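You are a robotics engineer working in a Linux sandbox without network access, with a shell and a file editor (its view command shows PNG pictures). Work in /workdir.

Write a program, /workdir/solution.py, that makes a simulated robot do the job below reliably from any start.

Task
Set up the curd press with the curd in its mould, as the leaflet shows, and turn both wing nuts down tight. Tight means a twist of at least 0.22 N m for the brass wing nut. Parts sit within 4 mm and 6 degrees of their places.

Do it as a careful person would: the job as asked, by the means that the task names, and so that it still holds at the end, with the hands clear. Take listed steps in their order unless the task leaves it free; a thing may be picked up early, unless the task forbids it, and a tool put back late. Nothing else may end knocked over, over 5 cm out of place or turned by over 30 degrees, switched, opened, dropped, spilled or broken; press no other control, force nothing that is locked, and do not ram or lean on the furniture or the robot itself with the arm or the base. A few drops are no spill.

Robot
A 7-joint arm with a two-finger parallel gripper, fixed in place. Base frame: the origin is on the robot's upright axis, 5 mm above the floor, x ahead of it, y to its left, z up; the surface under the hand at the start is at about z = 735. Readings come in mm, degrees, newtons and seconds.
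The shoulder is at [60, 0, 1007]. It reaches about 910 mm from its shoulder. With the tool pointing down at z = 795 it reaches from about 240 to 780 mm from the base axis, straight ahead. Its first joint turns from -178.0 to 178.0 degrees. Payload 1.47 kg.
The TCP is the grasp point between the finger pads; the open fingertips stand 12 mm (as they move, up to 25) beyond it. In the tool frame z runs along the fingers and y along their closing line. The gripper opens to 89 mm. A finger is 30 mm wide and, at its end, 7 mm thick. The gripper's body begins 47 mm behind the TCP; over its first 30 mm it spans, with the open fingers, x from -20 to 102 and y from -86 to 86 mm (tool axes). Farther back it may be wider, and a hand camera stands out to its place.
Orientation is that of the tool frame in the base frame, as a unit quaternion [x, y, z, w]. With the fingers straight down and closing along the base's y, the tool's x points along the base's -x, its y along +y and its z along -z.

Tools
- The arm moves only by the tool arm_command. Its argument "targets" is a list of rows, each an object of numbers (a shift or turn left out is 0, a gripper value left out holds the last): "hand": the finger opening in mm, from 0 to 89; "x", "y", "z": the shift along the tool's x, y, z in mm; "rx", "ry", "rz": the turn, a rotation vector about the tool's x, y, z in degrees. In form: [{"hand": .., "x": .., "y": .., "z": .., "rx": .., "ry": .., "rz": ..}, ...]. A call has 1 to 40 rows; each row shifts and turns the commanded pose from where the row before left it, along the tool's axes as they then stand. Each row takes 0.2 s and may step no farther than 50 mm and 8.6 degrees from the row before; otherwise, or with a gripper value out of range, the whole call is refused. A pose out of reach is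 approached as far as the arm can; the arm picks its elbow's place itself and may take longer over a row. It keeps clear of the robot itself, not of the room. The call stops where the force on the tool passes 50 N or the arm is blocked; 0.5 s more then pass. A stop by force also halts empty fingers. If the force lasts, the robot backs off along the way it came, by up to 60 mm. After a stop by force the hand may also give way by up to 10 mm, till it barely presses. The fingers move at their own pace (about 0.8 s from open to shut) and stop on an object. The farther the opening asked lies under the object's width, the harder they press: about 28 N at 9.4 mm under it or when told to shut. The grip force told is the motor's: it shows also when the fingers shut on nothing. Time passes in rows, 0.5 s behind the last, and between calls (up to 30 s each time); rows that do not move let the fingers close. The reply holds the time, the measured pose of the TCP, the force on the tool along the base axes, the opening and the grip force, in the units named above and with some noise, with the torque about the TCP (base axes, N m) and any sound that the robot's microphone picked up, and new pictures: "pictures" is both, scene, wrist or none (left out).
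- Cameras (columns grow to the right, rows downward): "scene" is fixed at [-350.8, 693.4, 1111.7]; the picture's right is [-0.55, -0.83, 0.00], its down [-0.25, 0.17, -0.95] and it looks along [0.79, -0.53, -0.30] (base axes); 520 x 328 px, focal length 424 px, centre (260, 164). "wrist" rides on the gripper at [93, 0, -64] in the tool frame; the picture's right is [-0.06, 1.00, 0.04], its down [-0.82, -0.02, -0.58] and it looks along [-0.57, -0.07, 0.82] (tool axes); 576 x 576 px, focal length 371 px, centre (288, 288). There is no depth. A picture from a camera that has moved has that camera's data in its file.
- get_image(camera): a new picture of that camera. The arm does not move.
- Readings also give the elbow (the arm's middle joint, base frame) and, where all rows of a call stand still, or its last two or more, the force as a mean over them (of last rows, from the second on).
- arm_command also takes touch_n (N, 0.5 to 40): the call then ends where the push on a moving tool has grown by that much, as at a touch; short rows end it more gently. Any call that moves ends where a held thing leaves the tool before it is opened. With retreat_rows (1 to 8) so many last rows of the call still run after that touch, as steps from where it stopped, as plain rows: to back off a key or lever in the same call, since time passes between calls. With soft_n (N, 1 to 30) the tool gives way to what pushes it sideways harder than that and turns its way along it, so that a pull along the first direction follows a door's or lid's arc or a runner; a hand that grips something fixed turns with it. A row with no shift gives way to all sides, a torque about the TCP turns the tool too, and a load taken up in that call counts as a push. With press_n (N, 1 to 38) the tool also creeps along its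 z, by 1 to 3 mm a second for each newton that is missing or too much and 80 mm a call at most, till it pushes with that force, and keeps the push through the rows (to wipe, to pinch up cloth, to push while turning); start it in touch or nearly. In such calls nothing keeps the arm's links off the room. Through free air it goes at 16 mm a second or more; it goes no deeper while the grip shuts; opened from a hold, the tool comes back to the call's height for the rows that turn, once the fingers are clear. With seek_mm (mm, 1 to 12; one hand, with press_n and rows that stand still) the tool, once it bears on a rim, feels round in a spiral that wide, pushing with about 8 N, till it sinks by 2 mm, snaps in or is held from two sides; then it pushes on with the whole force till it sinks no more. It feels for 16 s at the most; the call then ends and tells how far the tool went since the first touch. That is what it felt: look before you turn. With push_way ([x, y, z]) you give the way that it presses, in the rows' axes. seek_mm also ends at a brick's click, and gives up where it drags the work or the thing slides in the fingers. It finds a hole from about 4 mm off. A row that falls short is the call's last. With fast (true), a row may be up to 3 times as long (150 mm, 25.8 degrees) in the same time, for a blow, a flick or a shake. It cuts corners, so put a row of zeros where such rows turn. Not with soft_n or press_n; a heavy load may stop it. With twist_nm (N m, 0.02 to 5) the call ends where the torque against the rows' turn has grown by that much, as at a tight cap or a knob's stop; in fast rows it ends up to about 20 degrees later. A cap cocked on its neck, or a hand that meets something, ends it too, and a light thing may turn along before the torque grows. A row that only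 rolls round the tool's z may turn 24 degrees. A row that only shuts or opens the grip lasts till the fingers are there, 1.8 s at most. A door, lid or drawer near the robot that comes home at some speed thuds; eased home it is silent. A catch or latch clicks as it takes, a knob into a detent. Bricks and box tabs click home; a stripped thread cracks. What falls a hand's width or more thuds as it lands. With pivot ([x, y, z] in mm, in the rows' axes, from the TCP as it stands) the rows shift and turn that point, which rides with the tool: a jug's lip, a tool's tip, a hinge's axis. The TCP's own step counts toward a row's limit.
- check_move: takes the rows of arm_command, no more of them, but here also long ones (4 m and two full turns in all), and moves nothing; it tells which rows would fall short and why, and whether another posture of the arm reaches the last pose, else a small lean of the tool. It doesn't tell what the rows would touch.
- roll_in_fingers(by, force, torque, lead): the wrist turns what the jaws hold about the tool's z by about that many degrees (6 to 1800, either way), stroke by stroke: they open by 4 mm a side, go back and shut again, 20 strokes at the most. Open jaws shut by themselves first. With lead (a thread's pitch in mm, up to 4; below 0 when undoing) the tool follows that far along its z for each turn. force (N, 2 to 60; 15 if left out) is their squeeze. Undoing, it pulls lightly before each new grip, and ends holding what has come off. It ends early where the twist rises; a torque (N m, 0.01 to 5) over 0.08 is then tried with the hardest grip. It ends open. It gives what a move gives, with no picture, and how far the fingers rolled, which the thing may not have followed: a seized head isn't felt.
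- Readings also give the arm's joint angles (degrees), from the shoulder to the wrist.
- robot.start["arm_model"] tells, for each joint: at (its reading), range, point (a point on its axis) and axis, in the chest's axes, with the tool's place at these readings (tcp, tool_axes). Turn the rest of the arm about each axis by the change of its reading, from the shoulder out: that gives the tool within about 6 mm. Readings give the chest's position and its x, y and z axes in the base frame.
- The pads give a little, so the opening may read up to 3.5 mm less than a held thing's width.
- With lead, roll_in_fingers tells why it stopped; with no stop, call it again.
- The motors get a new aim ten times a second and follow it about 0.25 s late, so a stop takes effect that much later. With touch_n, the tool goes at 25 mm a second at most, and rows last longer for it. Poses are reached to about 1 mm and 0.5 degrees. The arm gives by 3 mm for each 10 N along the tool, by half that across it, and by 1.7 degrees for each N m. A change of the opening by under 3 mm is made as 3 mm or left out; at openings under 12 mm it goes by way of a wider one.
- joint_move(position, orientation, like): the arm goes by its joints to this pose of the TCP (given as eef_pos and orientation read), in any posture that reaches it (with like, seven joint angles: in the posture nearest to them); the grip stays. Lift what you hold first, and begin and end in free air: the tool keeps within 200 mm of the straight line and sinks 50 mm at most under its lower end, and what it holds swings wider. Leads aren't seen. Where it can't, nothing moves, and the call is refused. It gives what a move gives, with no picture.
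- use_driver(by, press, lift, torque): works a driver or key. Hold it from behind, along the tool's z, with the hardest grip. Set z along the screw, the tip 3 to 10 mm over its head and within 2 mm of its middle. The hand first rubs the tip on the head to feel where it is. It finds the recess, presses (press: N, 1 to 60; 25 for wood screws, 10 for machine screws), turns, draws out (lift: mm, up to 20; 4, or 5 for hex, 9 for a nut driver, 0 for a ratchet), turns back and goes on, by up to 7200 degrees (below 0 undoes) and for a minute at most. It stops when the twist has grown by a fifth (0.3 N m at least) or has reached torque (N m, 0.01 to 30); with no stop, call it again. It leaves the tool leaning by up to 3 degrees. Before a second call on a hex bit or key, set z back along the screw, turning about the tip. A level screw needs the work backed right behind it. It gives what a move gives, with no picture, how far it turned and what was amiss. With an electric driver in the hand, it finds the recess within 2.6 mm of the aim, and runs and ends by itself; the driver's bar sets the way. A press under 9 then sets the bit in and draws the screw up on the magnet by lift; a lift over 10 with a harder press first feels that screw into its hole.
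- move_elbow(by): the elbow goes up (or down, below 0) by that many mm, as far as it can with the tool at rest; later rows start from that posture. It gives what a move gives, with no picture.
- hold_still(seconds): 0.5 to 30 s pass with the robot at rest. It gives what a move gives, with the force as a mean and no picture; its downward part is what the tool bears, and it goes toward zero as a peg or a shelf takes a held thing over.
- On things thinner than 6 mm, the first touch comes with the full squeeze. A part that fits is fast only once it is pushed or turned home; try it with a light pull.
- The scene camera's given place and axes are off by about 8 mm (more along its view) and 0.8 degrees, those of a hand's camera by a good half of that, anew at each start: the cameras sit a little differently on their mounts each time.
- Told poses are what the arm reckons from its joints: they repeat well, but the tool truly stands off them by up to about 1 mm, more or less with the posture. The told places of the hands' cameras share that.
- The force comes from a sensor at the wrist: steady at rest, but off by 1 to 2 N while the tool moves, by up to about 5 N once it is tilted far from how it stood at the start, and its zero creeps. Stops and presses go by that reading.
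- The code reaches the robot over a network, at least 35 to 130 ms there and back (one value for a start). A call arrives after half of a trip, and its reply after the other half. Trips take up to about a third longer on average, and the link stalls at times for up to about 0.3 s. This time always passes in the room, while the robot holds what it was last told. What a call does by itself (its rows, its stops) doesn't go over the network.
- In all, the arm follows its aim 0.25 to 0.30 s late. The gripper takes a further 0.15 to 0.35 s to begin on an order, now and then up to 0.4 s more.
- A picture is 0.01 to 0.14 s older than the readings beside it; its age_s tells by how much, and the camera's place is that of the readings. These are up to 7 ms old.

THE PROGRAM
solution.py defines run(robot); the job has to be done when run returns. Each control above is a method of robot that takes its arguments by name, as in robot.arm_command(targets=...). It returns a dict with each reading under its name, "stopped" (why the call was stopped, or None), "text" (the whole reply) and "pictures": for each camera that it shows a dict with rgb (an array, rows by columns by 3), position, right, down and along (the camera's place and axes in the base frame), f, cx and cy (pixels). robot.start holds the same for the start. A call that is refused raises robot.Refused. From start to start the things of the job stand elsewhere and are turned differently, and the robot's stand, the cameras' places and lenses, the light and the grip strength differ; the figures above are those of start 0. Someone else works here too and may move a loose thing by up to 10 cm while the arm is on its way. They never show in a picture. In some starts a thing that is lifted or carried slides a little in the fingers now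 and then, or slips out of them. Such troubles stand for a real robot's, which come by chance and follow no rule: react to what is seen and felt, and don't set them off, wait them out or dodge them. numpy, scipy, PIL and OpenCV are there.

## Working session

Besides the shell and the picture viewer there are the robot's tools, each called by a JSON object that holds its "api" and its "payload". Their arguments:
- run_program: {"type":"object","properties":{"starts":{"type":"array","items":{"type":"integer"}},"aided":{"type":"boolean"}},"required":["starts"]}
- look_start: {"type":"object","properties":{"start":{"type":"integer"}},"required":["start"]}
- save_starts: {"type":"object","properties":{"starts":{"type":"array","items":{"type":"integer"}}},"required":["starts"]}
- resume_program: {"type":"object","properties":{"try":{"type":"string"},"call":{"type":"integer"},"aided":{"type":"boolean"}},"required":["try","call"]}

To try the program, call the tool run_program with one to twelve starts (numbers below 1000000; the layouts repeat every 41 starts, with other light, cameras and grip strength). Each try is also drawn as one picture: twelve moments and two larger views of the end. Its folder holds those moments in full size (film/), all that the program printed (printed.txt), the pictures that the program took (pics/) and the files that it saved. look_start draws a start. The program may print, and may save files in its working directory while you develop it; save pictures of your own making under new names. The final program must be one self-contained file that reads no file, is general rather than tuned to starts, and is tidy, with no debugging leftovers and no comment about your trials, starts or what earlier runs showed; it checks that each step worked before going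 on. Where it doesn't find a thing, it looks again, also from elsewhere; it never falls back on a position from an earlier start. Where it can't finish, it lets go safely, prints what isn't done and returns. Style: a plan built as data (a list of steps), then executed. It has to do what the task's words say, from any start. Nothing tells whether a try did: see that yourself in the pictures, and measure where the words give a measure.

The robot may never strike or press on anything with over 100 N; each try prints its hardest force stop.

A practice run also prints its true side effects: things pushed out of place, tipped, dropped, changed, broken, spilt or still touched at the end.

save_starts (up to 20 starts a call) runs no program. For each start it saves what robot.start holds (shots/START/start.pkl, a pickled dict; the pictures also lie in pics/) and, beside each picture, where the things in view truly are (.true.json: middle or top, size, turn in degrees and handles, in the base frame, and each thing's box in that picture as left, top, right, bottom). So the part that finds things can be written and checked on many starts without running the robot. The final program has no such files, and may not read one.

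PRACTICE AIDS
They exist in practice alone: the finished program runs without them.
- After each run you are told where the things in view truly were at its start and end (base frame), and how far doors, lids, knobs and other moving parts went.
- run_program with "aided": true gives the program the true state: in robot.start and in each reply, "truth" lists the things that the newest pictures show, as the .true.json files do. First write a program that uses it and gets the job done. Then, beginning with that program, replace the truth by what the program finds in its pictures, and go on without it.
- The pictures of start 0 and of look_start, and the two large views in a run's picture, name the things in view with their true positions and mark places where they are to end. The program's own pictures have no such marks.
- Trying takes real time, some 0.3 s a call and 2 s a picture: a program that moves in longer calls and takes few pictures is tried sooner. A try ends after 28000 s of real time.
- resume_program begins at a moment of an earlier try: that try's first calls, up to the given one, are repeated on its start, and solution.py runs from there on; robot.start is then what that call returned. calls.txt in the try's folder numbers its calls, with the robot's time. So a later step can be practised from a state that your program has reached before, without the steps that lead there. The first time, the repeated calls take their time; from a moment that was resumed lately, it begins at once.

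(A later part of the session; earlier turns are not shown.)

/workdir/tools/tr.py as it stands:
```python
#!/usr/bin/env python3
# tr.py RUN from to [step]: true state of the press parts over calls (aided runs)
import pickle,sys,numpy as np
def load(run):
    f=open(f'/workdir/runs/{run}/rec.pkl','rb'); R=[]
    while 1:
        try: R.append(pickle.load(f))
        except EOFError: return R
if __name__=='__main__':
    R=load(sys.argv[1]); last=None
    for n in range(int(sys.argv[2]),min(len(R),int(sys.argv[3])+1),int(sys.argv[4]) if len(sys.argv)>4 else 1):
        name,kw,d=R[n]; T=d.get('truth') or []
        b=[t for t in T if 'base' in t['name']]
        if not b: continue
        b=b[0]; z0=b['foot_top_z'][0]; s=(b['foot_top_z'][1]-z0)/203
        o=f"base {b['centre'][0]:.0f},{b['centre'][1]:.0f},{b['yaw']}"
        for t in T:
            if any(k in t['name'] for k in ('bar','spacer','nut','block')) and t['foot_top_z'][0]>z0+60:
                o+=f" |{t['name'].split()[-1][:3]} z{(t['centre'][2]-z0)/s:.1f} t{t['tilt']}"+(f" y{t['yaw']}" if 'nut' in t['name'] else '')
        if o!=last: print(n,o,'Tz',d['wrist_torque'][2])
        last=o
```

```bash
cd /workdir && cat src/7_handling.py
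```

```text
# ---------------------------------------------------------------- handling

TOUCH = 4.0  # N


class Handler:
    """Looks for things, picks them up and sets them down."""

    def __init__(self, robot):
        camera = Camera()
        self.arm, self.linkage, self.scene = Arm(robot, camera), Linkage(robot.start), Scene(camera)
        self.held = None  # the thing in the fingers, with its pose in the tool frame
        self.grasp = self.attitude = self.hold = None  # how it was taken, how it lay, the gap
        self.bias = None  # what the fit of a held thing gives when it hasn't moved
        self.last_seen = {}  # for each shape, where one went missing

    def space(self):
        return Space(self.linkage, self.scene, self.arm.gap, self.held.solids if self.held else ())

    # moving

    def travel(self, goal):
        """Go to a pose in free air, clear of all that is known."""
        for stop in self.space().route(self.arm.tool, self.arm.joints, goal):
            start, end = self.arm.joints, self.linkage.posture(stop)
            pitch = (end - start)[1::2].sum()  # long swings are made in parts
            parts = 1 + int(max(abs(pitch) / 45, abs(end - start)[0] / 70))
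            for joints in np.linspace(start, end, parts + 1)[1:]:
                pose = stop if np.allclose(joints, end) else self.linkage.forward(joints)[0]
                self.insist(lambda: self.arm.swing(pose, joints))

    def insist(self, motion):
        """Make a motion through free air, going on after a stop for which there is no cause."""
        for _ in range(4):
            done = motion()
            self.check_hold()
            if done:
                return
            if norm(self.arm.force) > 15:
                break
        raise Trouble(f"the arm was stopped: {self.arm.stopped}")

    def rise(self, height):
        goal = raised(self.arm.tool, height)
        self.insist(lambda: self.arm.move(goal, 15))

    def lower(self, pose, beyond=0.0, step=5.0, force=TOUCH):
        """Go down to a pose, or beyond, till something is touched. Gives the height still left."""
        self.arm.move(raised(pose, -beyond), step, touch_n=force)
        return self.arm.tool[2, 3] - pose[2, 3]

    # looking

    def look_from(self, pose):
        self.travel(pose)
        return self.arm.look()

    def viewpoints(self, point, distance):
        """Poses within reach, from different sides, at which the camera faces a point."""
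        space, bearing, poses = self.space(), self.linkage.bearing(point), []
        for roll in (0, 120, -120, 60, -60):
            for farther, lean in itertools.product((0, 70, 140, 210), (0, 20 if not roll else -15)):
                turned = hand_pose(bearing + roll, lean)
                aim = apply(turned @ self.arm.mount, np.array([0, -0.15, 1]) * (distance + farther))
                joints = self.linkage.posture(shift(*point - aim) @ turned)
                if joints is not None and space.clearance(joints) > 25:
                    poses.append(shift(*point - aim) @ turned)
                    break
        return poses

    def opposite(self, point, pose):
        """A list with the viewpoint, if any, that faces a point most unlike the given pose."""
        sight = (pose @ self.arm.mount)[:3, 2]
        return sorted(self.viewpoints(point, 220),
                      key=lambda other: (other @ self.arm.mount)[:3, 2] @ sight)[:1]

    def sweep(self, variant):
        """Pictures from high up of everything within reach, each variant from other places."""
        offset, distance = ((0, 450), (8, 490), (-6, 560))[variant % 3]
        bearings = np.linspace(-42, 96, 7) + offset
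        if self.linkage.bearing(origin(self.arm.tool)) > bearings.mean():
            bearings = bearings[::-1]
        middle = np.r_[self.linkage.points[0, :2], self.scene.level + 385]
        return [self.look_from(shift(*middle + distance * direction(bearing))
                               @ hand_pose(bearing, 40)) for bearing in bearings]

    def search(self, shape):
        """Look for a missing part: near where it was, then everywhere, then from elsewhere."""
        scene = self.scene
        near = np.r_[self.last_seen.get(shape, scene.base.middle)[:2], scene.level]
        self.arm.fingers(89)
        for look in (lambda: [self.look_from(pose) for pose in self.viewpoints(near, 350)[:3]],
                     lambda: self.sweep(1), lambda: self.sweep(2)):
            scene.take_stock(look())
            if any(thing.shape is shape for thing in scene.loose):
                return
        raise Trouble(f"the {shape.name} is nowhere to be seen")

    # picking up

    def choose(self, shape):
        """The loose part of this shape that is best to take, and its grasp."""
        if not any(thing.shape is shape for thing in self.scene.loose):
            self.search(shape)
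        things = [thing for thing in self.scene.loose if thing.shape is shape]
        options = [(thing, best_grasp(self.linkage, self.scene, thing)) for thing in things]
        options = [(thing, grasp) for thing, grasp in options if grasp]
        if not options:
            self.doubt(things[0], "the fingers have no way to it")
        return min(options, key=lambda option: option[1].cost)

    def doubt(self, thing, reason):
        """Forget a loose thing, so that it is looked for anew."""
        note(self, "doubt", thing)
        self.scene.loose.remove(thing)
        self.scene.doubted.append(thing)
        self.last_seen[thing.shape] = thing.middle
        raise Trouble(f"the {thing.shape.name} wasn't taken: {reason}")

    def close_in(self, shape):
        """Come over a part and see it from two sides. Gives it, a grasp and its presence."""
        thing, grasp = self.choose(shape)
        self.arm.fingers(grasp.opening)
        hover = raised(grasp.pose, HOVER)
        views = [self.look_from(pose) for pose in self.opposite(thing.middle, hover) + [hover]]
        if not self.scene.track(thing, views):
            self.doubt(thing, "it isn't where it was")
        note(self, "tracked", thing)
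        grasp = best_grasp(self.linkage, self.scene, thing)
        if not grasp:
            self.doubt(thing, "the fingers have no way to it")
        self.travel(raised(grasp.pose, HOVER))
        if abs(self.arm.gap - grasp.opening) > 3:
            self.arm.fingers(grasp.opening)
        return thing, grasp, self.scene.presence(thing, views[-1:])

    def shut_gently(self, width):
        """Shut on something soft in short steps, till the fingers just hold it."""
        for under in (-2, 2.5, 6.5):
            self.arm.fingers(width - under)
        if self.arm.squeeze < 2:
            self.arm.fingers(width - 10)

    def pick(self, shape):
        arm = self.arm
        thing, grasp, presence = self.close_in(shape)
        left = self.lower(grasp.pose)
        if left < 5:
            arm.settle(raised(grasp.pose, left + 2 if arm.stopped else 0), pictures="wrist")
        if (left >= 5 or self.scene.presence(thing, [arm.view]) < 0.35 * presence
                or self.scene.offset(thing, arm.view) > 5):
            self.rise(HOVER - left)
            self.doubt(thing, "the fingers didn't get round it")
        width = grasp.grip.width * thing.scale
        if shape is CURD:
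            self.shut_gently(width)
        else:
            arm.fingers(width - grasp.grip.slack - 12)
        if not -grasp.grip.slack - 3.5 < arm.gap - width < 3.5:
            arm.fingers(grasp.opening)
            self.rise(HOVER)
            self.doubt(thing, "the fingers didn't shut on its width")
        off = origin(inverse(arm.tool) @ grasp.pose) * (1, 0, 1)  # the fingers have centred it
        self.held = Thing(shape, shift(*off) @ inverse(grasp.pose) @ thing.pose, thing.scale)
        self.scene.loose.remove(thing)
        thing.settle([0], 90 * (tilt(thing.pose) > 45))
        self.grasp, self.attitude, self.hold = grasp, moved_to(thing.pose, 0), arm.gap
        self.bias = np.eye(4)
        self.bias = self.seen_in_hand(arm.look()) @ inverse(self.held.pose)
        note(self, "gripped")
        self.rise(HOVER)

    def check_hold(self):
        if self.held and (self.arm.gap < self.hold - 3 or self.arm.squeeze < 0.5):
            shape, self.held = self.held.shape, None
            self.last_seen[shape] = origin(self.arm.tool)
            raise Trouble(f"the {shape.name} slipped out of the fingers")

    def seen_in_hand(self, view):
        """The held thing's pose in the tool frame, as a picture shows it."""
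        held = self.held
        pose, _ = fit(held.shape, view.tool @ self.bias @ held.pose, held.scale, [view],
                      [view.clear], [0, 0, 6, 0, 5, 0, 0], view.tool, (20, 10, 5, 3, 2))
        return inverse(view.tool @ self.bias) @ pose

    # setting down

    def let_go(self, room):
        self.held = None
        self.arm.fingers(self.arm.gap + room)

    def set_down(self):
        """Put the held thing on a free place, where it can be taken better."""
        arm, scene, held = self.arm, self.scene, self.held
        for _ in range(4):
            thing = best_rest(self.linkage, scene, held, self.attitude, self.grasp.opening)
            pose = thing.pose @ inverse(held.pose)
            self.travel(raised(pose, HOVER))
            note(self, "over rest")
            left = 8 + self.lower(raised(pose, 8))
            if left < 20:
                break
            scene.bareness = np.minimum(scene.bareness, norm(scene.places - thing.middle) - 60)
            self.rise(HOVER + 20 - left)
        else:
            raise Trouble(f"there is no room to set the {held.shape.name} down")
        if left < 10:
            self.lower(pose, 8, 1, force=2.5)
        self.let_go(self.grasp.opening - arm.gap)
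        scene.loose.append(thing)
        self.rise(HOVER)

    def fetch(self, shape):
        """Get a part squarely into the fingers, by way of free places where it lies awkwardly."""
        for _ in range(5):
            self.pick(shape)
            if self.grasp.square:
                return
            self.set_down()
        raise Trouble(f"the {shape.name} won't stand upright")

    def come_clear(self):
        """Lift the hand off the work, and set down whatever it holds."""
        arm, scene = self.arm, self.scene
        if not self.held and arm.squeeze > 0.5:
            arm.fingers(arm.gap + 15)
        self.rise(max(scene.level + ROD_TOP * scene.scale + 80 - arm.tool[2, 3], 0))
        if self.held:
            self.set_down()


def note(*args):
    pass
```

```bash
cd /workdir && cat src/2_kit.py src/4_scene.py
```

```text
# ---------------------------------------------------------------- the kit
# Nominal sizes, each from the middle of the part's underside. The kit's scale is measured.

NOMINAL_TABLE_Z, SLATE_TOP, LEAFLET_ASPECT = 735.0, 6.0, 0.8
ROD_X, ROD_TOP, BASE_TOP = 85.0, 203.0, 40.0
THREAD_START, THREAD_PITCH, NUT_HOME = 192.0, 1.25, 184.0
WING = [(7, 3), (19, 11), (22, 17), (22, 20.5), (19.5, 23), (16.5, 23), (7, 12.5)]


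@dataclass(frozen=True, eq=False)
class Shape:
    name: str
    colour: str
    solids: list  # convex pieces, as points; together they make the outline
    rims: list = field(default_factory=list)  # circular edges that face up
    period: int = 0  # the turn about z after which it looks the same; 0 if it is round
    rests: tuple = (0,)  # the turns about x in which it can lie, the likeliest first
    skin: list = field(default_factory=list)  # points on it, where its corners lie far apart

    @cached_property
    def points(self):
        return np.vstack(self.solids)


TABLE = Shape("table", "table", [lattice((-280, 280), (-530, 530), (0,))], period=180)
BASE = Shape("press base", "wood",
             [np.vstack([lattice((-125, 125), (-85, 85), (3, 37)),
                         lattice((-123, 123), (-83, 83), (0, 40))])],
             [circle(3.3, ROD_TOP, x) for x in (-ROD_X, ROD_X)], 180,
             skin=[lattice(np.linspace(-125, 125, 26), np.linspace(-85, 85, 18), (BASE_TOP,))]
             + [circle(4, z, x, 4) for x in (-ROD_X, ROD_X) for z in np.arange(ROD_TOP, 40, -8)])
DISH = Shape("drip dish", "steel", [lathe((30, 0), (55, 21), (54.5, 22))])  # its wall mirrors
MOULD = Shape("mould", "white", [lathe((32.5, 0), (33.5, 1), (33.5, 66))])
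CURD = Shape("curd", "cream", [lathe((26, 0), (28.3, 5), (29, 21), (28.3, 37), (26, 42))])
FOLLOWER = Shape("follower", "blue", [lathe((28.3, 0), (29.3, 1), (29.3, 11), (28.3, 12)),
                                      lathe((11, 12), (11, 35), (9, 38))])
BLOCK = Shape("pusher block", "wood", [lathe((21.5, 0), (21.5, 44.5), (20, 46))])
BAR = Shape("pressure bar", "wood", [lattice((-112, 112), (-18, 18), (0, 18))],
            [circle(5, 18, x) for x in (-ROD_X, ROD_X)], 180,
            skin=[lattice(np.linspace(-112, 112, 29), (-18, 0, 18), (18,))])
SPACER = Shape("spacer", "black", [lathe((10.3, 0), (11, 1), (11, 17), (10.3, 18))])
NUT = Shape("wing nut", "brass",
            [lathe((8.5, 0), (7.7, 13))]
            + [np.array([(side * x, y, z) for x, z in WING for y in (-1.7, 1.7)])
               for side in (-1, 1)], period=180, rests=(90, 121, 0))
LOOSE_PARTS = [BAR, DISH, MOULD, CURD, FOLLOWER, BLOCK, NUT, NUT, SPACER, SPACER]  # largest first


@dataclass(frozen=True)
class Grip:
    """A way to hold a part. The fingers may pitch about their closing line."""
    width: float
    height: float  # of the point between the pads, on the part's axis
    depth: float  # how far the fingertips pass that point
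    room: float  # how much wider the fingers open
    headings: tuple = tuple(range(0, 360, 15))
    floor: float = 0.0  # the fingers have to stay above this height
    aside: float = 0.0  # how far off the axis the point lies, along the closing line
    along: float = 0.0  # and how far along the part's x
    cant: float = 0.0  # of the closing line
    slack: float = 0.0  # how much narrower it may turn out


RIM = Grip(5.2, 15, 6, 12, aside=51.9, cant=9)
HUB = Grip(16.8, 9, 5, 18, (0, 180))
WING_TIPS = Grip(43.3, 18.5, 9, 13, (90, 270))
# The first grip of each part is the one for fitting it; the others only move it.
GRIPS = {
    DISH: [RIM],
    MOULD: [Grip(66.8, 54, 7, 20)],
    CURD: [Grip(58, 27, 8, 20, slack=7)],
    FOLLOWER: [Grip(22, 28, 7, 20, floor=12)],
    BLOCK: [Grip(42.8, 34, 8, 18)],
    BAR: [Grip(36, 11, 8, 16, (0, 180), along=along) for along in (0, -35, 35)],
    SPACER: [Grip(22, 11, 7, 14)],
    NUT: [HUB, WING_TIPS] + [Grip(21.5, 10.7, 9, 14, (0,), cant=cant, slack=9)
                             for cant in (90, -90)],
}
# ---------------------------------------------------------------- the scene

@dataclass(eq=False)
class Thing:
    shape: Shape
    pose: np.ndarray
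    scale: float

    @property
    def solids(self):
        return [apply(self.pose, solid * self.scale) for solid in self.shape.solids]

    @property
    def points(self):
        return apply(self.pose, self.shape.points * self.scale)

    @property
    def middle(self):
        points = self.shape.points
        return apply(self.pose, (points.min(axis=0) + points.max(axis=0)) / 2 * self.scale)

    @property
    def foot(self):
        return self.points[:, 2].min()

    def settle(self, levels, rest):
        """Tip it till its axis stands at this angle, and put it on the nearest of the levels."""
        hinge, middle = np.cross(UP, self.pose[:3, 2]) + 1e-6 * self.pose[:3, 0], self.middle
        self.pose = turn(*unit(hinge) * (rest - tilt(self.pose))) @ self.pose
        self.pose = shift(*middle - self.middle) @ self.pose
        self.pose = raised(self.pose, min(np.subtract(levels, self.foot), key=abs))


def panel(corner, across, up, spacing=20):
    """Points that fill a parallelogram."""
    steps = [np.linspace(0, 1, int(norm(side) / spacing) + 2) for side in (across, up)]
    return corner + lattice(*steps, (0,))[:, :2] @ np.array([across, up])


class Scene:
    """Where things are, as far as the pictures have shown."""

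    def __init__(self, camera):
        self.camera = camera
        self.table = shift(300, 0, NOMINAL_TABLE_Z)  # its middle; x points away from the robot
        self.base = None
        self.loose, self.fitted, self.doubted = [], [], []
        self.leaflet, self.furniture = [], np.zeros((0, 3))
        self.places = self.bareness = None

    @property
    def level(self):
        return self.table[2, 3]

    @property
    def scale(self):
        return self.base.scale if self.base else 1.0

    @property
    def things(self):
        return [self.base] + self.fitted + self.loose if self.base else []

    def learn_tint(self, views):
        """The table is the greenest large surface within reach."""
        grid = level_grid(shift(z=self.level), 800, 800, 10)
        within = abs(norm(grid[..., :2]) - 600) < 200
        tones = np.vstack([sample(view.tones, view.project(grid))
                           [within & (sample(view.clear, view.project(grid)) > 0.99)]
                           for view in views])
        tones = tones[tones[:, 2] > np.median(tones[:, 2]) - 0.7]
        redness = tones[:, 0] + 0.3 * tones[:, 1]
        greenest = tones[redness < np.percentile(redness, 15)]
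        self.camera.table_tone = commonest(tones, np.median(greenest, axis=0))

    def find_table(self, views):
        grid = level_grid(shift(300, 0, self.level), 1100, 1300, 10)
        shown = evidence(views, "table", grid, [view.clear for view in views])
        shown *= np.interp(norm(grid[..., :2]), (750, 1150), (1, 0.2))  # a wall may look alike
        attitudes = [turn(z=yaw) for yaw in np.arange(0, 180, 1.5)]
        places = likeliest_places(TABLE.solids, attitudes, shown, grid, 1)
        if not places:
            raise Trouble("the table is not to be seen")
        self.table = places[0] @ turn(z=0 if places[0][:2, 0] @ places[0][:2, 3] > 0 else 180)

    def find_furniture(self, views, points):
        """Mark the wall, the counter on the right and the leaflet as things to keep off."""
        back_right = apply(self.table, (290, -540, 0))
        panels = [panel(back_right, 1080 * self.table[:3, 1], 400 * UP, 30),
                  panel(back_right, -700 * self.table[:3, 0], 185 * UP)]
        local = apply(inverse(self.table), points)
        points = points[(abs(local - (0, 0, 175)) < (280, 530, 125)).all(axis=1)]
        if len(points) >= 20:
            corner, across, slope = self.find_leaflet(views, points)
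            panels.append(panel(corner, across, slope, 15))
            self.leaflet = [panel(corner, across, slope, 1000)]
            for share, end in itertools.product(np.linspace(0.1, 1, 10), (corner, corner + across)):
                panels.append(np.linspace(end + share * slope, end + share * slope * (1, 1, 0), 14))
        self.furniture = np.vstack(panels)

    def find_leaflet(self, views, points):
        """A lower corner and the two sides of the sloping sheet that most of the points lie on."""
        triples = np.random.default_rng(0).choice(points, (300, 3))
        normals = unit(np.cross(triples[:, 1] - triples[:, 0], triples[:, 2] - triples[:, 0]))
        near = abs(((points - triples[:, :1]) * normals[:, None]).sum(2)) < 4
        sheet = points[near[(near.sum(1) * norm(normals[:, :2]).round()).argmax()]]
        middle = sheet.mean(axis=0)
        normal = np.linalg.svd(sheet - middle, full_matrices=False)[2][2]
        across = unit(np.cross(UP, normal))
        slope = np.cross(normal, across)
        middle -= slope * (middle[2] - self.level) / slope[2]
        ends = []
        for way in (-across, across):  # each end is where some view shows the table instead
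            steps = np.percentile((sheet - middle) @ way, 97) + np.arange(0, 200, 4)
            grid = middle + steps[:, None, None] * way + np.arange(10, 60, 5)[:, None] * slope
            bare = np.max([evidence([view], "table", grid, [view.clear]).mean(1)
                           for view in views], axis=0) > 0.6
            ends.append(middle + way * steps[np.r_[bare[:-1], True].argmax()])
        return ends[0], ends[1] - ends[0], slope * LEAFLET_ASPECT * norm(ends[1] - ends[0])

    def find_bare_places(self, views):
        """Note how far each place on the table is from its edges and from unknown things."""
        grid = level_grid(self.table, 280, 530, 10)
        bare = evidence(views, "table", grid, self.masks(views), unseen=1) > 0.25
        bare = cv2.morphologyEx(np.uint8(bare), cv2.MORPH_CLOSE, np.ones((3, 3)))
        away = cv2.distanceTransform(np.pad(bare, 1), cv2.DIST_L2, 3)[1:-1, 1:-1]
        self.places, self.bareness = grid.reshape(-1, 3), 10 * away.ravel()

    def obstacles(self, without=()):
        """Points on everything that stands on or by the table."""
        return np.vstack([self.furniture] + [
            apply(thing.pose, np.vstack(thing.shape.solids + thing.shape.skin) * thing.scale)
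            for thing in self.things if thing not in without])

    def masks(self, views, thing=None):
        """For each view, 0 where a known thing hides this one (or, without one, anything)."""
        masks = []
        for view in views:
            solids = list(self.leaflet) if thing is None else []
            for other in self.things:
                if thing is None or other is not thing and self.in_front(other, thing, view):
                    solids += other.solids
            masks.append(view.clear * (1 - view.cover(solids, 2)))
        return masks

    @staticmethod
    def in_front(one, other, view):
        if abs(one.foot - other.foot) > 8 or norm((one.middle - other.middle)[:2]) < 15:
            return one.foot > other.foot
        eye = origin(view.pose)
        return norm((one.middle - eye)[:2]) < norm((other.middle - eye)[:2])

    def match(self, thing, views, unseen=0.0):
        """How well the views show the thing at its pose, from 0 to 1."""
        share = agreement(thing.shape, thing.pose, thing.scale, views, self.masks(views, thing))
        return unseen if share is None else share

    def presence(self, thing, views):
        """The share of the thing's place in the views that has its colour."""
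        covers = [view.cover(thing.solids) * mask for view, mask in zip(views, self.masks(views, thing))]
        coloured = [cover * view.likeness(thing.shape.colour) for view, cover in zip(views, covers)]
        return np.sum(coloured) / max(np.sum(covers), 1)

    def refine(self, thing, views, freedom, **options):
        thing.pose, thing.scale = fit(thing.shape, thing.pose, thing.scale, views,
                                      self.masks(views, thing), freedom, **options)

    def candidates(self, shape, rest, views, masks):
        """The likeliest places for a part that lies on the table, turned by rest."""
        model = Thing(shape, turn(x=rest), self.scale)
        centred = shift(*-model.middle) @ model.pose
        height = model.middle[2] - model.foot
        grid = level_grid(raised(self.table, height), 285, 525, 5 if shape is BASE else 2.5)
        yaws = np.arange(0, 360 if rest % 180 else shape.period or 1, 5 if shape.rims else 15)
        covered = 1 - evidence(views, "table", grid, masks, unseen=1)
        coloured = cv2.morphologyEx(evidence(views, shape.colour, grid, masks), cv2.MORPH_CLOSE,
                                    np.ones((19, 19) if shape is MOULD else (1, 1)))  # dark inside
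        shown = np.float32(covered * coloured * (norm(grid[..., :2]) < 1060))
        places = likeliest_places([solid * self.scale for solid in shape.solids],
                                  [turn(z=yaw) @ centred for yaw in yaws], shown, grid, 3)
        return [Thing(shape, place, self.scale) for place in places]

    def find(self, shape, views):
        """The thing of this shape, not yet known, that the views show best; or None."""
        masks, best, best_merit = self.masks(views), None, 0.35
        for rank, rest in enumerate(shape.rests):
            for thing in self.candidates(shape, rest, views, masks):
                seen = [view for view in views if view.shows(thing.middle)]
                if not seen:
                    continue
                self.refine(thing, seen, [10, 10, 3, 0, 0, 10, 0], reaches=(10, 6, 3, 2))
                doubts = sum(other.shape is shape and norm(other.middle - thing.middle) < 15
                             for other in self.doubted)
                merit = self.match(thing, seen) - 0.08 * (bool(rank) + doubts)
                if merit > best_merit:
                    best, best_merit = thing, merit
        return best

    def take_stock(self, views):
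        """Forget the loose parts that the views show to be gone, and find the missing ones."""
        for thing in list(self.loose):
            if self.match(thing, views, unseen=1) < 0.3:
                self.loose.remove(thing)
        known = [thing.shape for thing in self.things]
        for shape in LOOSE_PARTS:
            if shape in known:
                known.remove(shape)
            elif thing := self.find(shape, views):
                self.loose.append(thing)

    def track(self, thing, views):
        """Measure a loose thing anew. False if the views don't show it about where it was."""
        levels = [self.level, self.level + SLATE_TOP * self.scale, max(thing.foot, self.level + 30)]
        known, options = thing.pose, []
        for rank, rest in enumerate(thing.shape.rests):
            thing.pose = known
            for rise, reaches in ((3, (20, 14, 8, 4, 2)), (0, (4, 2, 2))):
                thing.settle(levels, rest)
                self.refine(thing, views, [6, 6, rise, 0, 0, 10, 0], reaches=reaches)
            options.append((self.match(thing, views) - 0.08 * bool(rank), thing.pose))
        merit, resting = max(options, key=lambda option: option[0])
        thing.pose = resting
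        self.refine(thing, views, [6, 6, 3, 2, 2, 10, 0], reaches=(14, 8, 4, 2, 2))  # it may lean
        gain = self.match(thing, views) - merit - 0.1 * (thing.shape in (NUT, SPACER))
        if gain < 0.1 or norm(rotation_vector(thing.pose @ inverse(resting))[:2]) < 6:
            thing.pose = resting
        return self.match(thing, views) > 0.35 and self.match(thing, views[-1:]) > 0.25

    def offset(self, thing, view, hidden=()):
        """How far one picture, less some solids in the way, shows a thing off its place."""
        masks = [self.masks([view], thing)[0] * (1 - view.cover(hidden, 5))]
        pose, _ = fit(thing.shape, thing.pose, thing.scale, [view], masks, [4, 4, 0, 0, 0, 0, 0],
                      reaches=(24, 16, 8, 4))
        return norm(origin(pose) - origin(thing.pose))

    def move_press(self, pose):
        """The base stands at this pose now, with all that is on it."""
        pose = raised(pose, self.base.pose[2, 3] - pose[2, 3])
        if pose[:3, 0] @ self.base.pose[:3, 0] < 0:
            pose = pose @ turn(z=180)
        change = pose @ inverse(self.base.pose)
        for thing in [self.base] + self.fitted:
            thing.pose = change @ thing.pose
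```

```bash
cd /workdir && cat src/5_arm.py src/6_planning.py; cat tools/w.py tools/nt.py tools/n.sh tools/s.sh
```

```text
# ---------------------------------------------------------------- the arm

# The joint angles that plans may use: clear of the limits, the elbow up and never straight.
JOINT_RANGES = np.array([(-120, 150), (-80, 105), (-1, 1), (34, 170), (-100, 100), (-85, 165),
                         (-165, 165)])


def hand_pose(heading, lean=0.0):
    """Fingers down, with the camera's side towards the heading and the tips leaning that way."""
    return turn(z=heading) @ turn(x=180) @ turn(y=lean)


class Linkage:
    """The arm's kinematics, from the model that the robot tells."""

    def __init__(self, start):
        model = start["arm_model"]
        chest, tool = shift(*start["chest position"]), shift(*model["tcp"])
        chest[:3, :3] = np.transpose(start["chest axes"])
        tool[:3, :3] = np.transpose(model["tool_axes"])
        self.angles, self.tool = np.array(model["at"]), chest @ turn_exactly(tool)
        self.points = apply(chest, model["point"])
        self.axes = unit(np.array(model["axis"]) @ chest[:3, :3].T)
        self.twists = np.zeros((7, 4, 4))
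        self.twists[:, :3, :3] = np.cross(np.eye(3), self.axes[:, None])
        self.twists[:, :3, 3] = np.cross(self.points, self.axes)

    def bearing(self, point):
        return azimuth(point - self.points[0])

    def distance(self, point):
        return norm((point - self.points[0])[..., :2])

    def forward(self, joints):
        """The tool's pose, and a point and the axis of each joint."""
        angles = np.radians(joints - self.angles)[:, None, None]
        steps = np.eye(4) + np.sin(angles) * self.twists
        steps += (1 - np.cos(angles)) * (self.twists @ self.twists)
        chain = np.array(list(itertools.accumulate(steps, np.matmul)))
        points = np.einsum("nij,nj->ni", chain[:, :3, :3], self.points) + chain[:, :3, 3]
        return chain[-1] @ self.tool, points, np.einsum("nij,nj->ni", chain[:, :3, :3], self.axes)

    def posture(self, pose):
        """The joint angles that reach a pose with the elbow up; None if there are none."""
        bearing = self.bearing(apply(pose, (0, 0, -250)))
        local = turn(z=-bearing) @ pose
        lean = np.degrees(np.arctan2(local[0, 2], -local[2, 2]))
        roll = azimuth((turn(y=lean) @ local)[:3, 0])
        joints, free = np.array([bearing, 15, 0, 105, 0, 60 - lean, -roll]), [0, 1, 3, 4, 5, 6]
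        for _ in range(20):
            tool, points, axes = self.forward(joints)
            error = np.r_[origin(pose) - origin(tool), 5 * rotation_vector(pose @ inverse(tool))]
            if norm(error) < 0.5:
                joints = wrap(joints)
                return joints if (joints == np.clip(joints, *JOINT_RANGES.T)).all() else None
            slopes = np.c_[np.radians(np.cross(axes, origin(tool) - points)), 5 * axes][free]
            step = np.linalg.solve(slopes @ slopes.T + 0.02 * np.eye(6), slopes @ error)
            joints[free] += step * min(1, 25 / abs(step).max())
        return None


class Arm:
    """The robot's controls, with its latest readings."""

    def __init__(self, robot, camera):
        self.robot, self.camera = robot, camera
        self.read(robot.start)
        self.mount = inverse(self.tool) @ self.view.told

    def read(self, reply):
        self.tool = shift(*reply["eef_pos"])
        self.tool[:3, :3] = Rotation.from_quat(reply["orientation"]).as_matrix()
        self.joints, self.gap = np.array(reply["joint angles"]), reply["finger_gap"]
        self.squeeze = reply["finger_force"]
        self.force = np.array(reply.get("mean force", reply["force"]))
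        self.twist, self.stopped = reply["wrist_torque"][2], reply.get("stopped")
        picture = reply["pictures"].get("wrist")
        self.view = picture and View(self.camera, picture, self.tool, self.gap)

    def command(self, rows, **options):
        """Run rows of arm_command. True if nothing stopped them."""
        self.read(self.robot.arm_command(targets=rows, **options))
        return not self.stopped

    def rows_to(self, pose, step):
        """Rows that lead straight to a pose."""
        change = inverse(self.tool) @ pose
        rotation = rotation_vector(change)
        count = int(np.clip(np.ceil(max(norm(origin(change)) / step, norm(rotation) / 8)), 1, 38))
        rows = []
        for k in range(count):
            way = apply(turn(*(-rotation * k / count)), origin(change) / count)
            values = np.r_[way, rotation / count].tolist()
            rows.append(dict(zip(("x", "y", "z", "rx", "ry", "rz"), values)))
        return rows

    def move(self, pose, step=25, **options):
        return self.command(self.rows_to(pose, step), **options)

    def settle(self, pose, **options):
        """Take up what the arm still stands off a pose."""
        return self.command(self.rows_to(pose, 5) + [{"x": 0.0}] * 2, **options)

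    def roll(self, angle, point, step, **options):
        """Roll about the tool's z while going to a point. Gives how far it rolled."""
        start, count = self.tool, int(np.clip(round(abs(angle) / step), 1, 38))
        way, rows = apply(inverse(start), point) / count, []
        for k in range(count):
            x, y, z = apply(turn(z=-angle * k / count), way).tolist()
            rows.append({"x": x, "y": y, "z": z, "rz": float(angle / count)})
        self.command(rows + [{"x": 0.0}] * 2, **options)
        return angle / 2 + wrap(azimuth((inverse(start) @ self.tool)[:3, 0]) - angle / 2)

    def swing(self, pose, joints):
        orientation = Rotation.from_matrix(pose[:3, :3]).as_quat()
        self.read(self.robot.joint_move(position=origin(pose).tolist(),
                                        orientation=orientation.tolist(), like=joints.tolist()))
        return not self.stopped

    def fingers(self, opening, **options):
        self.command([{"hand": float(np.clip(opening, 0, 89))}] + [{"x": 0.0}] * 3, **options)

    def look(self):
        self.command([{"x": 0.0}], pictures="wrist")
        return self.view
# ---------------------------------------------------------------- planning

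HOVER = 85.0  # how far over a grasp the hand stops to look
HAND_BODY = [np.vstack([lattice((-25, 25), (-52, 52), (-47,)),
                        lattice((-37, 37), (-52, 52), (-90, -150))]),
             lattice((-55, -30), (-17, 17), (-125, -85)),
             np.vstack([lattice((78, 112), (-18, 18), (-80, -44)),
                        lattice((30, 45), (-18, 18), (-130, -100))]),
             np.vstack([circle(44, z, count=12) for z in (-150, -290)])]
LINKS = [(1, 3, 65), (3, 5, 50), (5, 6, 50)]  # from joint, to joint, radius


@lru_cache(maxsize=None)
def hand_solids(gap):
    knuckles = lattice((-15, 15), np.array([-1, 1]) * (50 + 0.42 * gap), (-63, -44))
    return finger_solids(gap) + [knuckles] + HAND_BODY


class Space:
    """The room that the arm has among the obstacles, with its fingers opened so far."""

    def __init__(self, linkage, scene, gap, load=(), without=()):
        self.linkage, self.level, self.obstacles = linkage, scene.level, scene.obstacles(without)
        solids = hand_solids(round(gap)) + list(load)
        planes = [np.unique(ConvexHull(solid).equations.round(3), axis=0) for solid in solids]
        self.planes, self.firsts = np.vstack(planes), np.cumsum([0, *map(len, planes[:-1])])
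        self.body = np.vstack(hand_solids(round(gap))[-5:])
        self.corners = np.vstack(solids)

    def clearance(self, joints, reaching_down=False):
        """The distance to the nearest obstacle. Fingers that reach down may near the table."""
        tool, points, _ = self.linkage.forward(joints)
        least = apply(tool, self.body if reaching_down else self.corners)[:, 2].min() - self.level
        local = apply(inverse(tool), self.obstacles)
        local = local[(abs(local - (0, 0, -110)) < (170, 170, 240)).all(axis=1)]
        if len(local):
            heights = local @ self.planes[:, :3].T + self.planes[:, 3]
            least = min(least, np.maximum.reduceat(heights, self.firsts, axis=1).min())
        for first, second, radius in LINKS:
            lowest, link = points[[first, second], 2].min() - radius, points[second] - points[first]
            offsets = self.obstacles[self.obstacles[:, 2] > lowest - 50] - points[first]
            offsets -= np.clip(offsets @ link / (link @ link), 0, 1)[:, None] * link
            least = min(least, lowest - self.level, norm(offsets).min(initial=1e3) - radius)
        return least

    def along(self, postures):
        """The least clearance on a way that goes by the joints from posture to posture."""
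        return min(self.clearance(joints) for start, end in zip(postures, postures[1:])
                   for joints in np.linspace(start, end, 2 + int(
                       (abs(end - start) / (2, 2, 4, 3, 5, 5, 10)).max())))

    def descent(self, pose, height):
        """The least clearance on the way down to a pose, and how strained the arm is there."""
        postures = []
        for lift in np.linspace(0, height, 2 + int(height / 45)):
            postures.append(self.linkage.posture(raised(pose, lift)))
            if postures[-1] is None:
                return -np.inf, np.inf
        strain = (abs(postures[0][4]) / 8 + abs(postures[0][6]) / 40
                  + np.ptp(postures, axis=0)[4] / 2 + max(0, 50 - np.min(postures, axis=0)[3]) / 2)
        return min(self.clearance(joints, True) for joints in postures), strain

    def over(self, pose, height):
        """A pose within reach that lies over the given one, this high above the table at least."""
        inward = -direction(self.linkage.bearing(origin(pose)))
        for pull in range(0, 300, 30):
            waypoint = shift(*pull * inward) @ raised(pose, max(0, self.level + height - pose[2, 3]))
            if self.linkage.posture(waypoint) is not None:
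                return waypoint
        return None

    def route(self, start, joints, goal):
        """The poses on the lowest clear way to a goal."""
        if self.linkage.posture(goal) is None:
            raise Trouble("a place is out of reach")
        enough = min(30, self.clearance(joints) - 3, self.clearance(self.linkage.posture(goal)) - 3)
        best, best_clearance = None, min(5, enough)
        for height in (0, 200, 290, 370, 450):
            stops = [self.over(end, height) for end in (start, goal)
                     if end[2, 3] < self.level + height - 10]
            stops = [stop for stop in stops if stop is not None] + [goal]
            clearance = self.along([joints] + [self.linkage.posture(stop) for stop in stops])
            if clearance >= enough:
                return stops
            if clearance > best_clearance:
                best, best_clearance = stops, clearance
        if best is None:
            raise Trouble("the arm has no clear way")
        return best


@dataclass(eq=False)
class Grasp:
    grip: Grip
    pose: np.ndarray
    opening: float
    square: bool  # the fingers lie along the part's axis, so that it can be fitted
    cost: float


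def grasps(thing):
    """All the ways to put the fingers round a thing, whatever stands near it."""
    scale, foot, lying = thing.scale, thing.foot, tilt(thing.pose) > 45
    for grip in GRIPS[thing.shape]:
        width, opening = grip.width * scale, min(89, grip.width * scale + grip.room)
        tip = tip_reach(width)
        tips = lattice((-15, 15), (-opening / 2 - 7, opening / 2 + 7), (tip,))
        for heading in grip.headings:
            frame = (thing.pose @ shift(grip.along * scale, 0, grip.height * scale)
                     @ hand_pose(heading) @ shift(y=grip.aside * scale) @ turn(x=grip.cant))
            if abs(frame[2, 1]) > 0.2:
                continue
            contacts = apply(frame, [(0, -width / 2, 0), (0, width / 2, 0)])
            cants = (0, -10, 10, -16, 16) if thing.shape.period else (0,)
            for pitch, cant in itertools.product(range(-180, 180, 5), cants):
                pose = frame @ turn(y=pitch) @ turn(x=cant)
                lean = np.degrees(np.arccos(np.clip(-pose[2, 2], -1, 1)))
                if lean > 61 or grip.aside and pitch:
                    continue
                pose = pose @ shift(z=grip.depth + min(abs(pitch), 30) / 10 - tip)
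                lowest = apply(pose, tips)[:, 2].min()
                pose = raised(pose, max(0, foot + grip.floor * scale * (not lying) + 2 - lowest))
                on_pads = apply(inverse(pose), contacts)
                bite = tip + abs(cant) / 2.5 - on_pads[:, 2].max()
                if abs(on_pads[:, 0]).max() > 12 or bite < 1:
                    continue
                square = grip is GRIPS[thing.shape][0] and not (pitch or cant or tilt(thing.pose) > 3)
                rights_it = abs(pitch) <= (30 if lying else 60) and abs(grip.cant) < 45
                cost = 0 if square else lean / 2 + (100 if rights_it else 200)
                cost += 2 * abs(cant) + 30 * (abs(grip.cant) > 45) + 200 * (bite < 2.5)
                yield Grasp(grip, pose, opening, square, cost)


def crowding(clearance):
    return np.interp(clearance, (2, 6, 12, 30), (120, 40, 12, 0), left=np.inf)


def best_grasp(linkage, scene, thing):
    """The grasp that brings the thing nearest to being fitted, with the most room; or None."""
    best, spaces = None, {}
    for grasp in sorted(grasps(thing), key=lambda grasp: grasp.cost):
        if best and grasp.cost >= best.cost:
            break
        if grasp.grip not in spaces:
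            spaces[grasp.grip] = Space(linkage, scene, grasp.opening, without=[thing])
        clearance, strain = spaces[grasp.grip].descent(grasp.pose, HOVER)
        grasp.cost += crowding(clearance) + strain
        if grasp.cost < (best.cost if best else np.inf):
            best = grasp
    return best


def free_places(linkage, scene, radius):
    """Places on the table for a thing of that radius, the roomiest and handiest first."""
    room = cKDTree(scene.obstacles()[:, :2]).query(scene.places[:, :2])[0]
    room = np.minimum(room, scene.bareness + 10) - radius
    merit = np.minimum(room, 80) - np.maximum(abs(linkage.distance(scene.places) - 500) - 40, 0) / 4
    merit[room < 15] = -np.inf
    places = []
    while len(places) < 6 and merit.max() > -np.inf:
        places.append(np.r_[scene.places[merit.argmax(), :2], scene.level])
        merit[norm(scene.places - places[-1]) < 60] = -np.inf
    return places


def best_rest(linkage, scene, held, attitude, opening):
    """Where to set a held thing down for a better grasp: upright, or else as it lay before."""
    space = Space(linkage, scene, opening, held.solids)
    best, best_cost = None, np.inf
    for rank, place in enumerate(free_places(linkage, scene, held.shape.points[:, 1].max())):
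        for resting, quarter in itertools.product((np.eye(4), attitude), (0, 90, -90, 45, -45, 150)):
            closing = azimuth((resting @ inverse(held.pose))[:3, 1])
            thing = Thing(held.shape, turn(z=linkage.bearing(place) - 90 + quarter - closing)
                          @ resting, held.scale)
            thing.pose = shift(*place - (*thing.middle[:2], thing.foot)) @ thing.pose
            if cKDTree(scene.places[scene.bareness < 20]).query(thing.points)[0].min() < 15:
                continue
            clearance, strain = space.descent(thing.pose @ inverse(held.pose), HOVER)
            cost = 4 * rank + crowding(clearance - 5) + strain
            if cost + (100 if tilt(resting) > 45 else 0) < best_cost:
                grasp = best_grasp(linkage, scene, thing)
                if grasp and cost + grasp.cost < best_cost:
                    best, best_cost = thing, cost + grasp.cost
    if best is None:
        raise Trouble(f"there is no room to set the {held.shape.name} down")
    return best


def best_delivery(linkage, scene, held, seat, height, opening, roll=0):
    """The tool's pose, with the most room, that brings a held thing down onto its seat.

    From there the hand can roll on by the given angle.
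    """
    space = Space(linkage, scene, opening, without=scene.fitted)
    poses = [seat @ turn(z=-yaw) @ inverse(held.pose)
             for yaw in range(0, 360, 180 if held.shape is BAR else 10)]
    descents = [space.descent(pose, height) for pose in poses]
    costs = [crowding(clearance) + strain for clearance, strain in descents]
    costs = np.max([np.roll(costs, -step) for step in range(1 + roll // 10)], axis=0)
    if costs.min() == np.inf:
        raise Trouble(f"the hand can't bring the {held.shape.name} to its place")
    return poses[costs.argmin()]
#!/usr/bin/env python3
# w.py RUN name from to: calls with the true state of the named thing nearest the tool
import sys,numpy as np
sys.path.insert(0,'/workdir/tools')
from tr import load
R=load(sys.argv[1])
for n in range(int(sys.argv[3]),int(sys.argv[4])+1):
    name,kw,d=R[n]; T=[t for t in d.get('truth') or [] if sys.argv[2] in t['name']]; p=np.array(d['eef_pos'])
    t=min(T,key=lambda t:np.linalg.norm(p-t['centre'])) if T else None
    f=lambda v,k=0:','.join(f'{x:.{k}f}' for x in v)
    s=(d['stopped'] or '').split(';')[0].split(': ')[-1].replace('the force on the tool changed by as much as was asked','TOUCH')[:28]
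    snd=[l for l in d['text'].split('\n') if 'sound' in l or 'heard' in l]
    print(n,name[0]+'P'*bool(d['pictures']),f(p),'F',f(d.get('mean force',d['force'])),'g',d['finger_gap'],round(d['finger_force'],1),s,'|',t and f"{f(t['centre'])} t{t['tilt']} y{t['yaw']:.0f}",*snd)
#!/usr/bin/env python3
# nt.py RUN from to: compact trace of nut turning: call:rolled/nut turned/twist, * = twist stop
import sys,numpy as np
sys.path.insert(0,'/workdir/tools')
from tr import load
from scipy.spatial.transform import Rotation as Ro
R=load(sys.argv[1]); o=[]; fine=[]
def nut(d):
    T=[t for t in d.get('truth') or [] if 'nut' in t['name']]; p=np.array(d['eef_pos'])
    return min(T,key=lambda t:np.linalg.norm(p-t['centre'])) if T else {'yaw':0,'foot_top_z':[0]}
for n in range(int(sys.argv[2]),int(sys.argv[3])+1):
    name,kw,d=R[n]; p=R[n-1][2]; rz=sum(r.get('rz',0) for r in kw.get('targets',[])); dn=-((nut(d)['yaw']-nut(p)['yaw']+270)%360-270)
    if d['finger_force']<5 or p['finger_force']<5 or abs(rz)<.5: continue
    if 'twist_nm' not in kw: fine.append((d['wrist_torque'][2],dn)); continue
    if fine: o.append(f"[{len(fine)}x nut{sum(f[1] for f in fine):.0f} "+' '.join(f'{100*f[0]:.0f}' for f in (fine if max(f[0] for f in fine)>.1 else []))+']'); fine=[]
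    r=np.degrees((Ro.from_quat(p['orientation']).inv()*Ro.from_quat(d['orientation'])).magnitude())
    s=d['stopped'] or ''; o.append(f"{n}:{r:.0f}/{dn:.0f}/{100*d['wrist_torque'][2]:.0f}"+('*' if 'torque' in s else '!'*bool(s))+f"F{np.linalg.norm(d['force'][:2]):.0f}")
if fine: o.append(f"[{len(fine)}x nut{sum(f[1] for f in fine):.0f} "+' '.join(f'{100*f[0]:.0f}' for f in fine)+']')
print(' '.join(o))
#!/bin/bash
# n.sh 013_start0 [from to]: notes, or all lines between two call numbers
f=/workdir/runs/$1/log.txt
if [ -z "$2" ]; then grep -v '^  #' $f; else awk "/^  #$2 /{p=1} /^  #$(($3+1)) /{p=0} p" $f | sed -E "s/ t[0-9.]+ / /; s/'pictures': 'wrist'/P/; s/ \[-?[0-9]+(, -?[0-9]+){5}, (-?[0-9]+)\]/ j\2/; s/, /,/g; s/['{}]//g"; fi | sed -E 's/ +/ /g; s/\[ /[/g; s/ \]/]/g; s/(\.[0-9]{3})[0-9]+/\1/g; s/ yaw -?0.0//; s/ truetilt 0//; s/ tilt 0 s [0-9.]+//' | cut -c1-220
#!/bin/bash
# s.sh 016: troubles, nut events and outcome of every start of a run
for d in /workdir/runs/$1_start${2:-*}; do echo "## $(basename $d)"; awk '/^  #/{n=$1; next} /^==/||/^cpu/{next} /^N#/{ if ($2=="tight"||$2=="run") printf "%s %s %s %s; ", substr($1,2),$2,$3,$4; next} {print n, $0}' $d/log.txt | sed -E 's/(put on|put|the|wing) //g; s/The press is set up.*/DONE/' | cut -c1-230; done
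```

```bash
cd /workdir && tools/s.sh 017; python3 tools/w.py 017_start5 block 162 172; python3 tools/w.py 017_start24 block 166 176
```

```text
## 017_start10
#233 second spacer: spacer wasn't taken: it isn't where it was
#254 second spacer: spacer wasn't taken: fingers have no way to it
#269 CRASH Traceback (most recent call last):
#269   File "solution.py", line 1680, in run
#269     try: _run(_Rec(robot))
#269          ~~~~^^^^^^^^^^^^^
#269   File "solution.py", line 1631, in run
#269     if not carry_out(job, failures, *step):
#269            ~~~~~~~~~^^^^^^^^^^^^^^^^^^^^^^
#269   File "solution.py", line 1621, in carry_out
#269     action(job, *arguments)
#269     ~~~~~~^^^^^^^^^^^^^^^^^
#269   File "solution.py", line 1447, in mount
#269     self.fetch(shape)
#269     ~~~~~~~~~~^^^^^^^
#269   File "solution.py", line 1297, in fetch
#269     self.pick(shape)
#269     ~~~~~~~~~^^^^^^^
#269   File "solution.py", line 1227, in pick
#269     thing, grasp, presence = self.close_in(shape)
#269                              ~~~~~~~~~~~~~^^^^^^^
#269   File "solution.py", line 1203, in close_in
#269     thing, grasp = self.choose(shape)
#269                    ~~~~~~~~~~~^^^^^^^
#269   File "solution.py", line 1185, in choose
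#269     self.search(shape)
#269     ~~~~~~~~~~~^^^^^^^
#269   File "solution.py", line 1175, in search
#269     scene.take_stock(look())
#269     ~~~~~~~~~~~~~~~~^^^^^^^^
#269   File "solution.py", line 713, in take_stock
#269     elif thing := self.find(shape, views):
#269                   ~~~~~~~~~^^^^^^^^^^^^^^
#269   File "solution.py", line 692, in find
#269     for thing in self.candidates(shape, rest, views, masks):
#269                  ~~~~~~~~~~~~~~~^^^^^^^^^^^^^^^^^^^^^^^^^^^
#269   File "solution.py", line 683, in candidates
#269     shown = np.float32(covered * coloured * (norm(grid[..., :2]) < 1060))
#269                        ~~~~~~~~~~~~~~~~~~~^~~~~~~~~~~~~~~~~~~~~~~~~~~~~~
#269 ValueError: operands could not be broadcast together with shapes (4,1) (420,228) 
#269 
## 017_start11
#127 lay follower on curd: follower wasn't taken: fingers didn't get round it
#157 lay follower on curd: follower wasn't taken: fingers didn't get round it
#291 second spacer: spacer wasn't taken: fingers didn't shut on its width
#469 run down 2304; #578 run down 1429; #657 tight 1663 0.43; #691 tight 2508 0.55; #703 tight 1670 0.46; #712 tight 2516 0.46; #716 DONE
## 017_start12
#105 curd in mould: curd slipped out of fingers
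#404 run down 2304; #539 run down 2304; #560 tight 2446 0.62; #603 tight 2479 0.43; #612 tight 2454 0.45; #621 tight 2488 0.51; #625 DONE
## 017_start13
#215 second spacer: spacer wasn't taken: it isn't where it was
#241 second spacer: spacer wasn't taken: it isn't where it was
#419 run down 2304; #558 run down 2304; #579 tight 2516 0.58; #603 tight 2493 0.61; #613 tight 2524 0.5; #623 tight 2501 0.46; #627 DONE
## 017_start24
#93 curd in mould: curd slipped out of fingers
#173 set pusher block over knob: pusher block slipped out of fingers
#223 set pusher block over knob: pusher block is nowhere to be seen
#273 set pusher block over knob: pusher block is nowhere to be seen
#323 set pusher block over knob: pusher block is nowhere to be seen
#373 set pusher block over knob: pusher block is nowhere to be seen
#423 set pusher block over knob: pusher block is nowhere to be seen
#425 Not done: set pusher block over knob; slide bar over rods; first spacer; second spacer; first nut; run first nut down; second nut; run second nut down; tighten second nut; tighten first nut; try second nut again; try first nu
## 017_start26
## 017_start3
#98 curd in mould: curd slipped out of fingers
#193 set pusher block over knob: pusher block didn't come to rest on its seat
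#273 first spacer: spacer wasn't taken: fingers didn't get round it
#474 run down 2304; #517 second nut: nut slipped out of fingers
#653 run down 1795; #691 tight 1856 0.44; #709 tight 2482 0.43; #731 tight 1873 0.46; #740 tight 2489 0.43; #744 DONE
## 017_start5
#169 set pusher block over knob: pusher block slipped out of fingers
#195 set pusher block over knob: pusher block wasn't taken: it isn't where it was
#235 set pusher block over knob: pusher block didn't come to rest on its seat
#263 set pusher block over knob: pusher block wasn't taken: it isn't where it was
#289 set pusher block over knob: pusher block wasn't taken: it isn't where it was
#339 set pusher block over knob: pusher block wasn't taken: fingers didn't shut on its width
#341 Not done: set pusher block over knob; slide bar over rods; first spacer; second spacer; first nut; run first nut down; second nut; run second nut down; tighten second nut; tighten first nut; try second nut again; try first nu
## 017_start6
#191 slide bar over rods: pressure bar slipped out of fingers
#299 first nut: nut slipped out of fingers
#442 run down 2304; #583 run down 2304; #613 tight 2861 0.43; #640 tight 2596 0.45; #649 tight 2869 0.46; #658 tight 2605 0.46; #662 DONE
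## 017_start7
#37 drip dish in ring: drip dish wasn't taken: it isn't where it was
#389 run down 2304; #524 run down 2304; #576 tight 3334 0.46; #609 tight 2659 0.47; #619 tight 3343 0.56; #628 tight 2666 0.46; #632 DONE
## 017_start8
#356 run down 2304; #472 run down 2304; #533 tight 3243 0.51; #540 tighten first nut: fingers didn't shut on nut's hub
#560 tighten first nut: fingers didn't shut on nut's hub
#580 tighten first nut: fingers didn't shut on nut's hub
#600 tighten first nut: fingers didn't shut on nut's hub
#620 tighten first nut: fingers didn't shut on nut's hub
#640 tighten first nut: fingers didn't shut on nut's hub
#642 Not done: tighten first nut; try second nut again; try first nut again
## 017_start9
#47 drip dish in ring: drip dish slipped out of fingers
#389 run down 2304; #507 run down 1762; #555 tight 1839 0.43; #574 tight 2504 0.56; #590 tight 1852 0.46; #599 tight 2512 0.44; #603 DONE
162 j 566,-136,867 F 0,0,-1 g 58.0 0.0  | 566,-137,757 t0 y107
163 aP 566,-136,867 F 0,0,-0 g 58.0 0.0  | 566,-137,757 t0 y107
164 j 566,-137,869 F 0,0,-0 g 58.0 0.0  | 566,-137,757 t0 y107
165 a 566,-137,782 F 0,-0,-1 g 58.0 0.1  | 566,-137,757 t0 y107
166 aP 565,-136,783 F 1,-0,-0 g 58.0 0.2  | 566,-137,757 t0 y107
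167 a 565,-136,783 F 0,-0,-0 g 39.5 26.3  | 566,-136,757 t0 y107
168 aP 565,-136,783 F 0,-0,0 g 39.5 26.7  | 566,-136,757 t0 y107
169 a 565,-137,863 F 0,0,-1 g 28.0 0.1 the held thing left the tool | 547,-91,755 t90 y24
170 a 565,-137,1004 F 0,-0,-1 g 28.0 0.1  | 547,-91,755 t90 y24
171 a 565,-137,1003 F 0,-0,-1 g 88.5 0.1  | 547,-91,755 t90 y24
172 j 587,167,1036 F 0,-0,-0 g 88.5 0.1  | 547,-91,755 t90 y24
166 j 550,101,866 F 0,-0,-0 g 60.8 0.0  | 550,101,755 t0 y-23
167 aP 550,101,865 F 0,-0,-0 g 60.8 0.1  | 550,101,755 t0 y-23
168 j 550,101,867 F 0,-0,-0 g 60.8 0.1  | 550,101,755 t0 y-23
169 a 550,100,782 F 0,-0,0 g 60.8 0.0  | 550,101,755 t0 y-23
170 aP 549,101,782 F 0,-0,0 g 60.8 0.0  | 550,101,755 t0 y-23
171 a 549,101,782 F 0,-0,0 g 42.4 27.9  | 550,101,755 t0 y-23
172 aP 549,101,782 F 0,-0,0 g 42.4 27.7  | 550,101,755 t0 y-23
173 a 550,101,867 F 0,-0,0 g 42.4 0.1  | 550,100,811 t1 y-21
174 a 550,101,872 F 1,-0,-0 g 30.8 0.1 the held thing left the tool | 393,22,755 t0 y-19
175 a 550,101,1015 F 0,-0,-0 g 30.8 0.0  | -276,625,13 t90 y3 heard: thud, thud, thud
176 a 550,101,1015 F 0,-0,-0 g 88.8 0.0  | -1233,571,13 t90 y3
```

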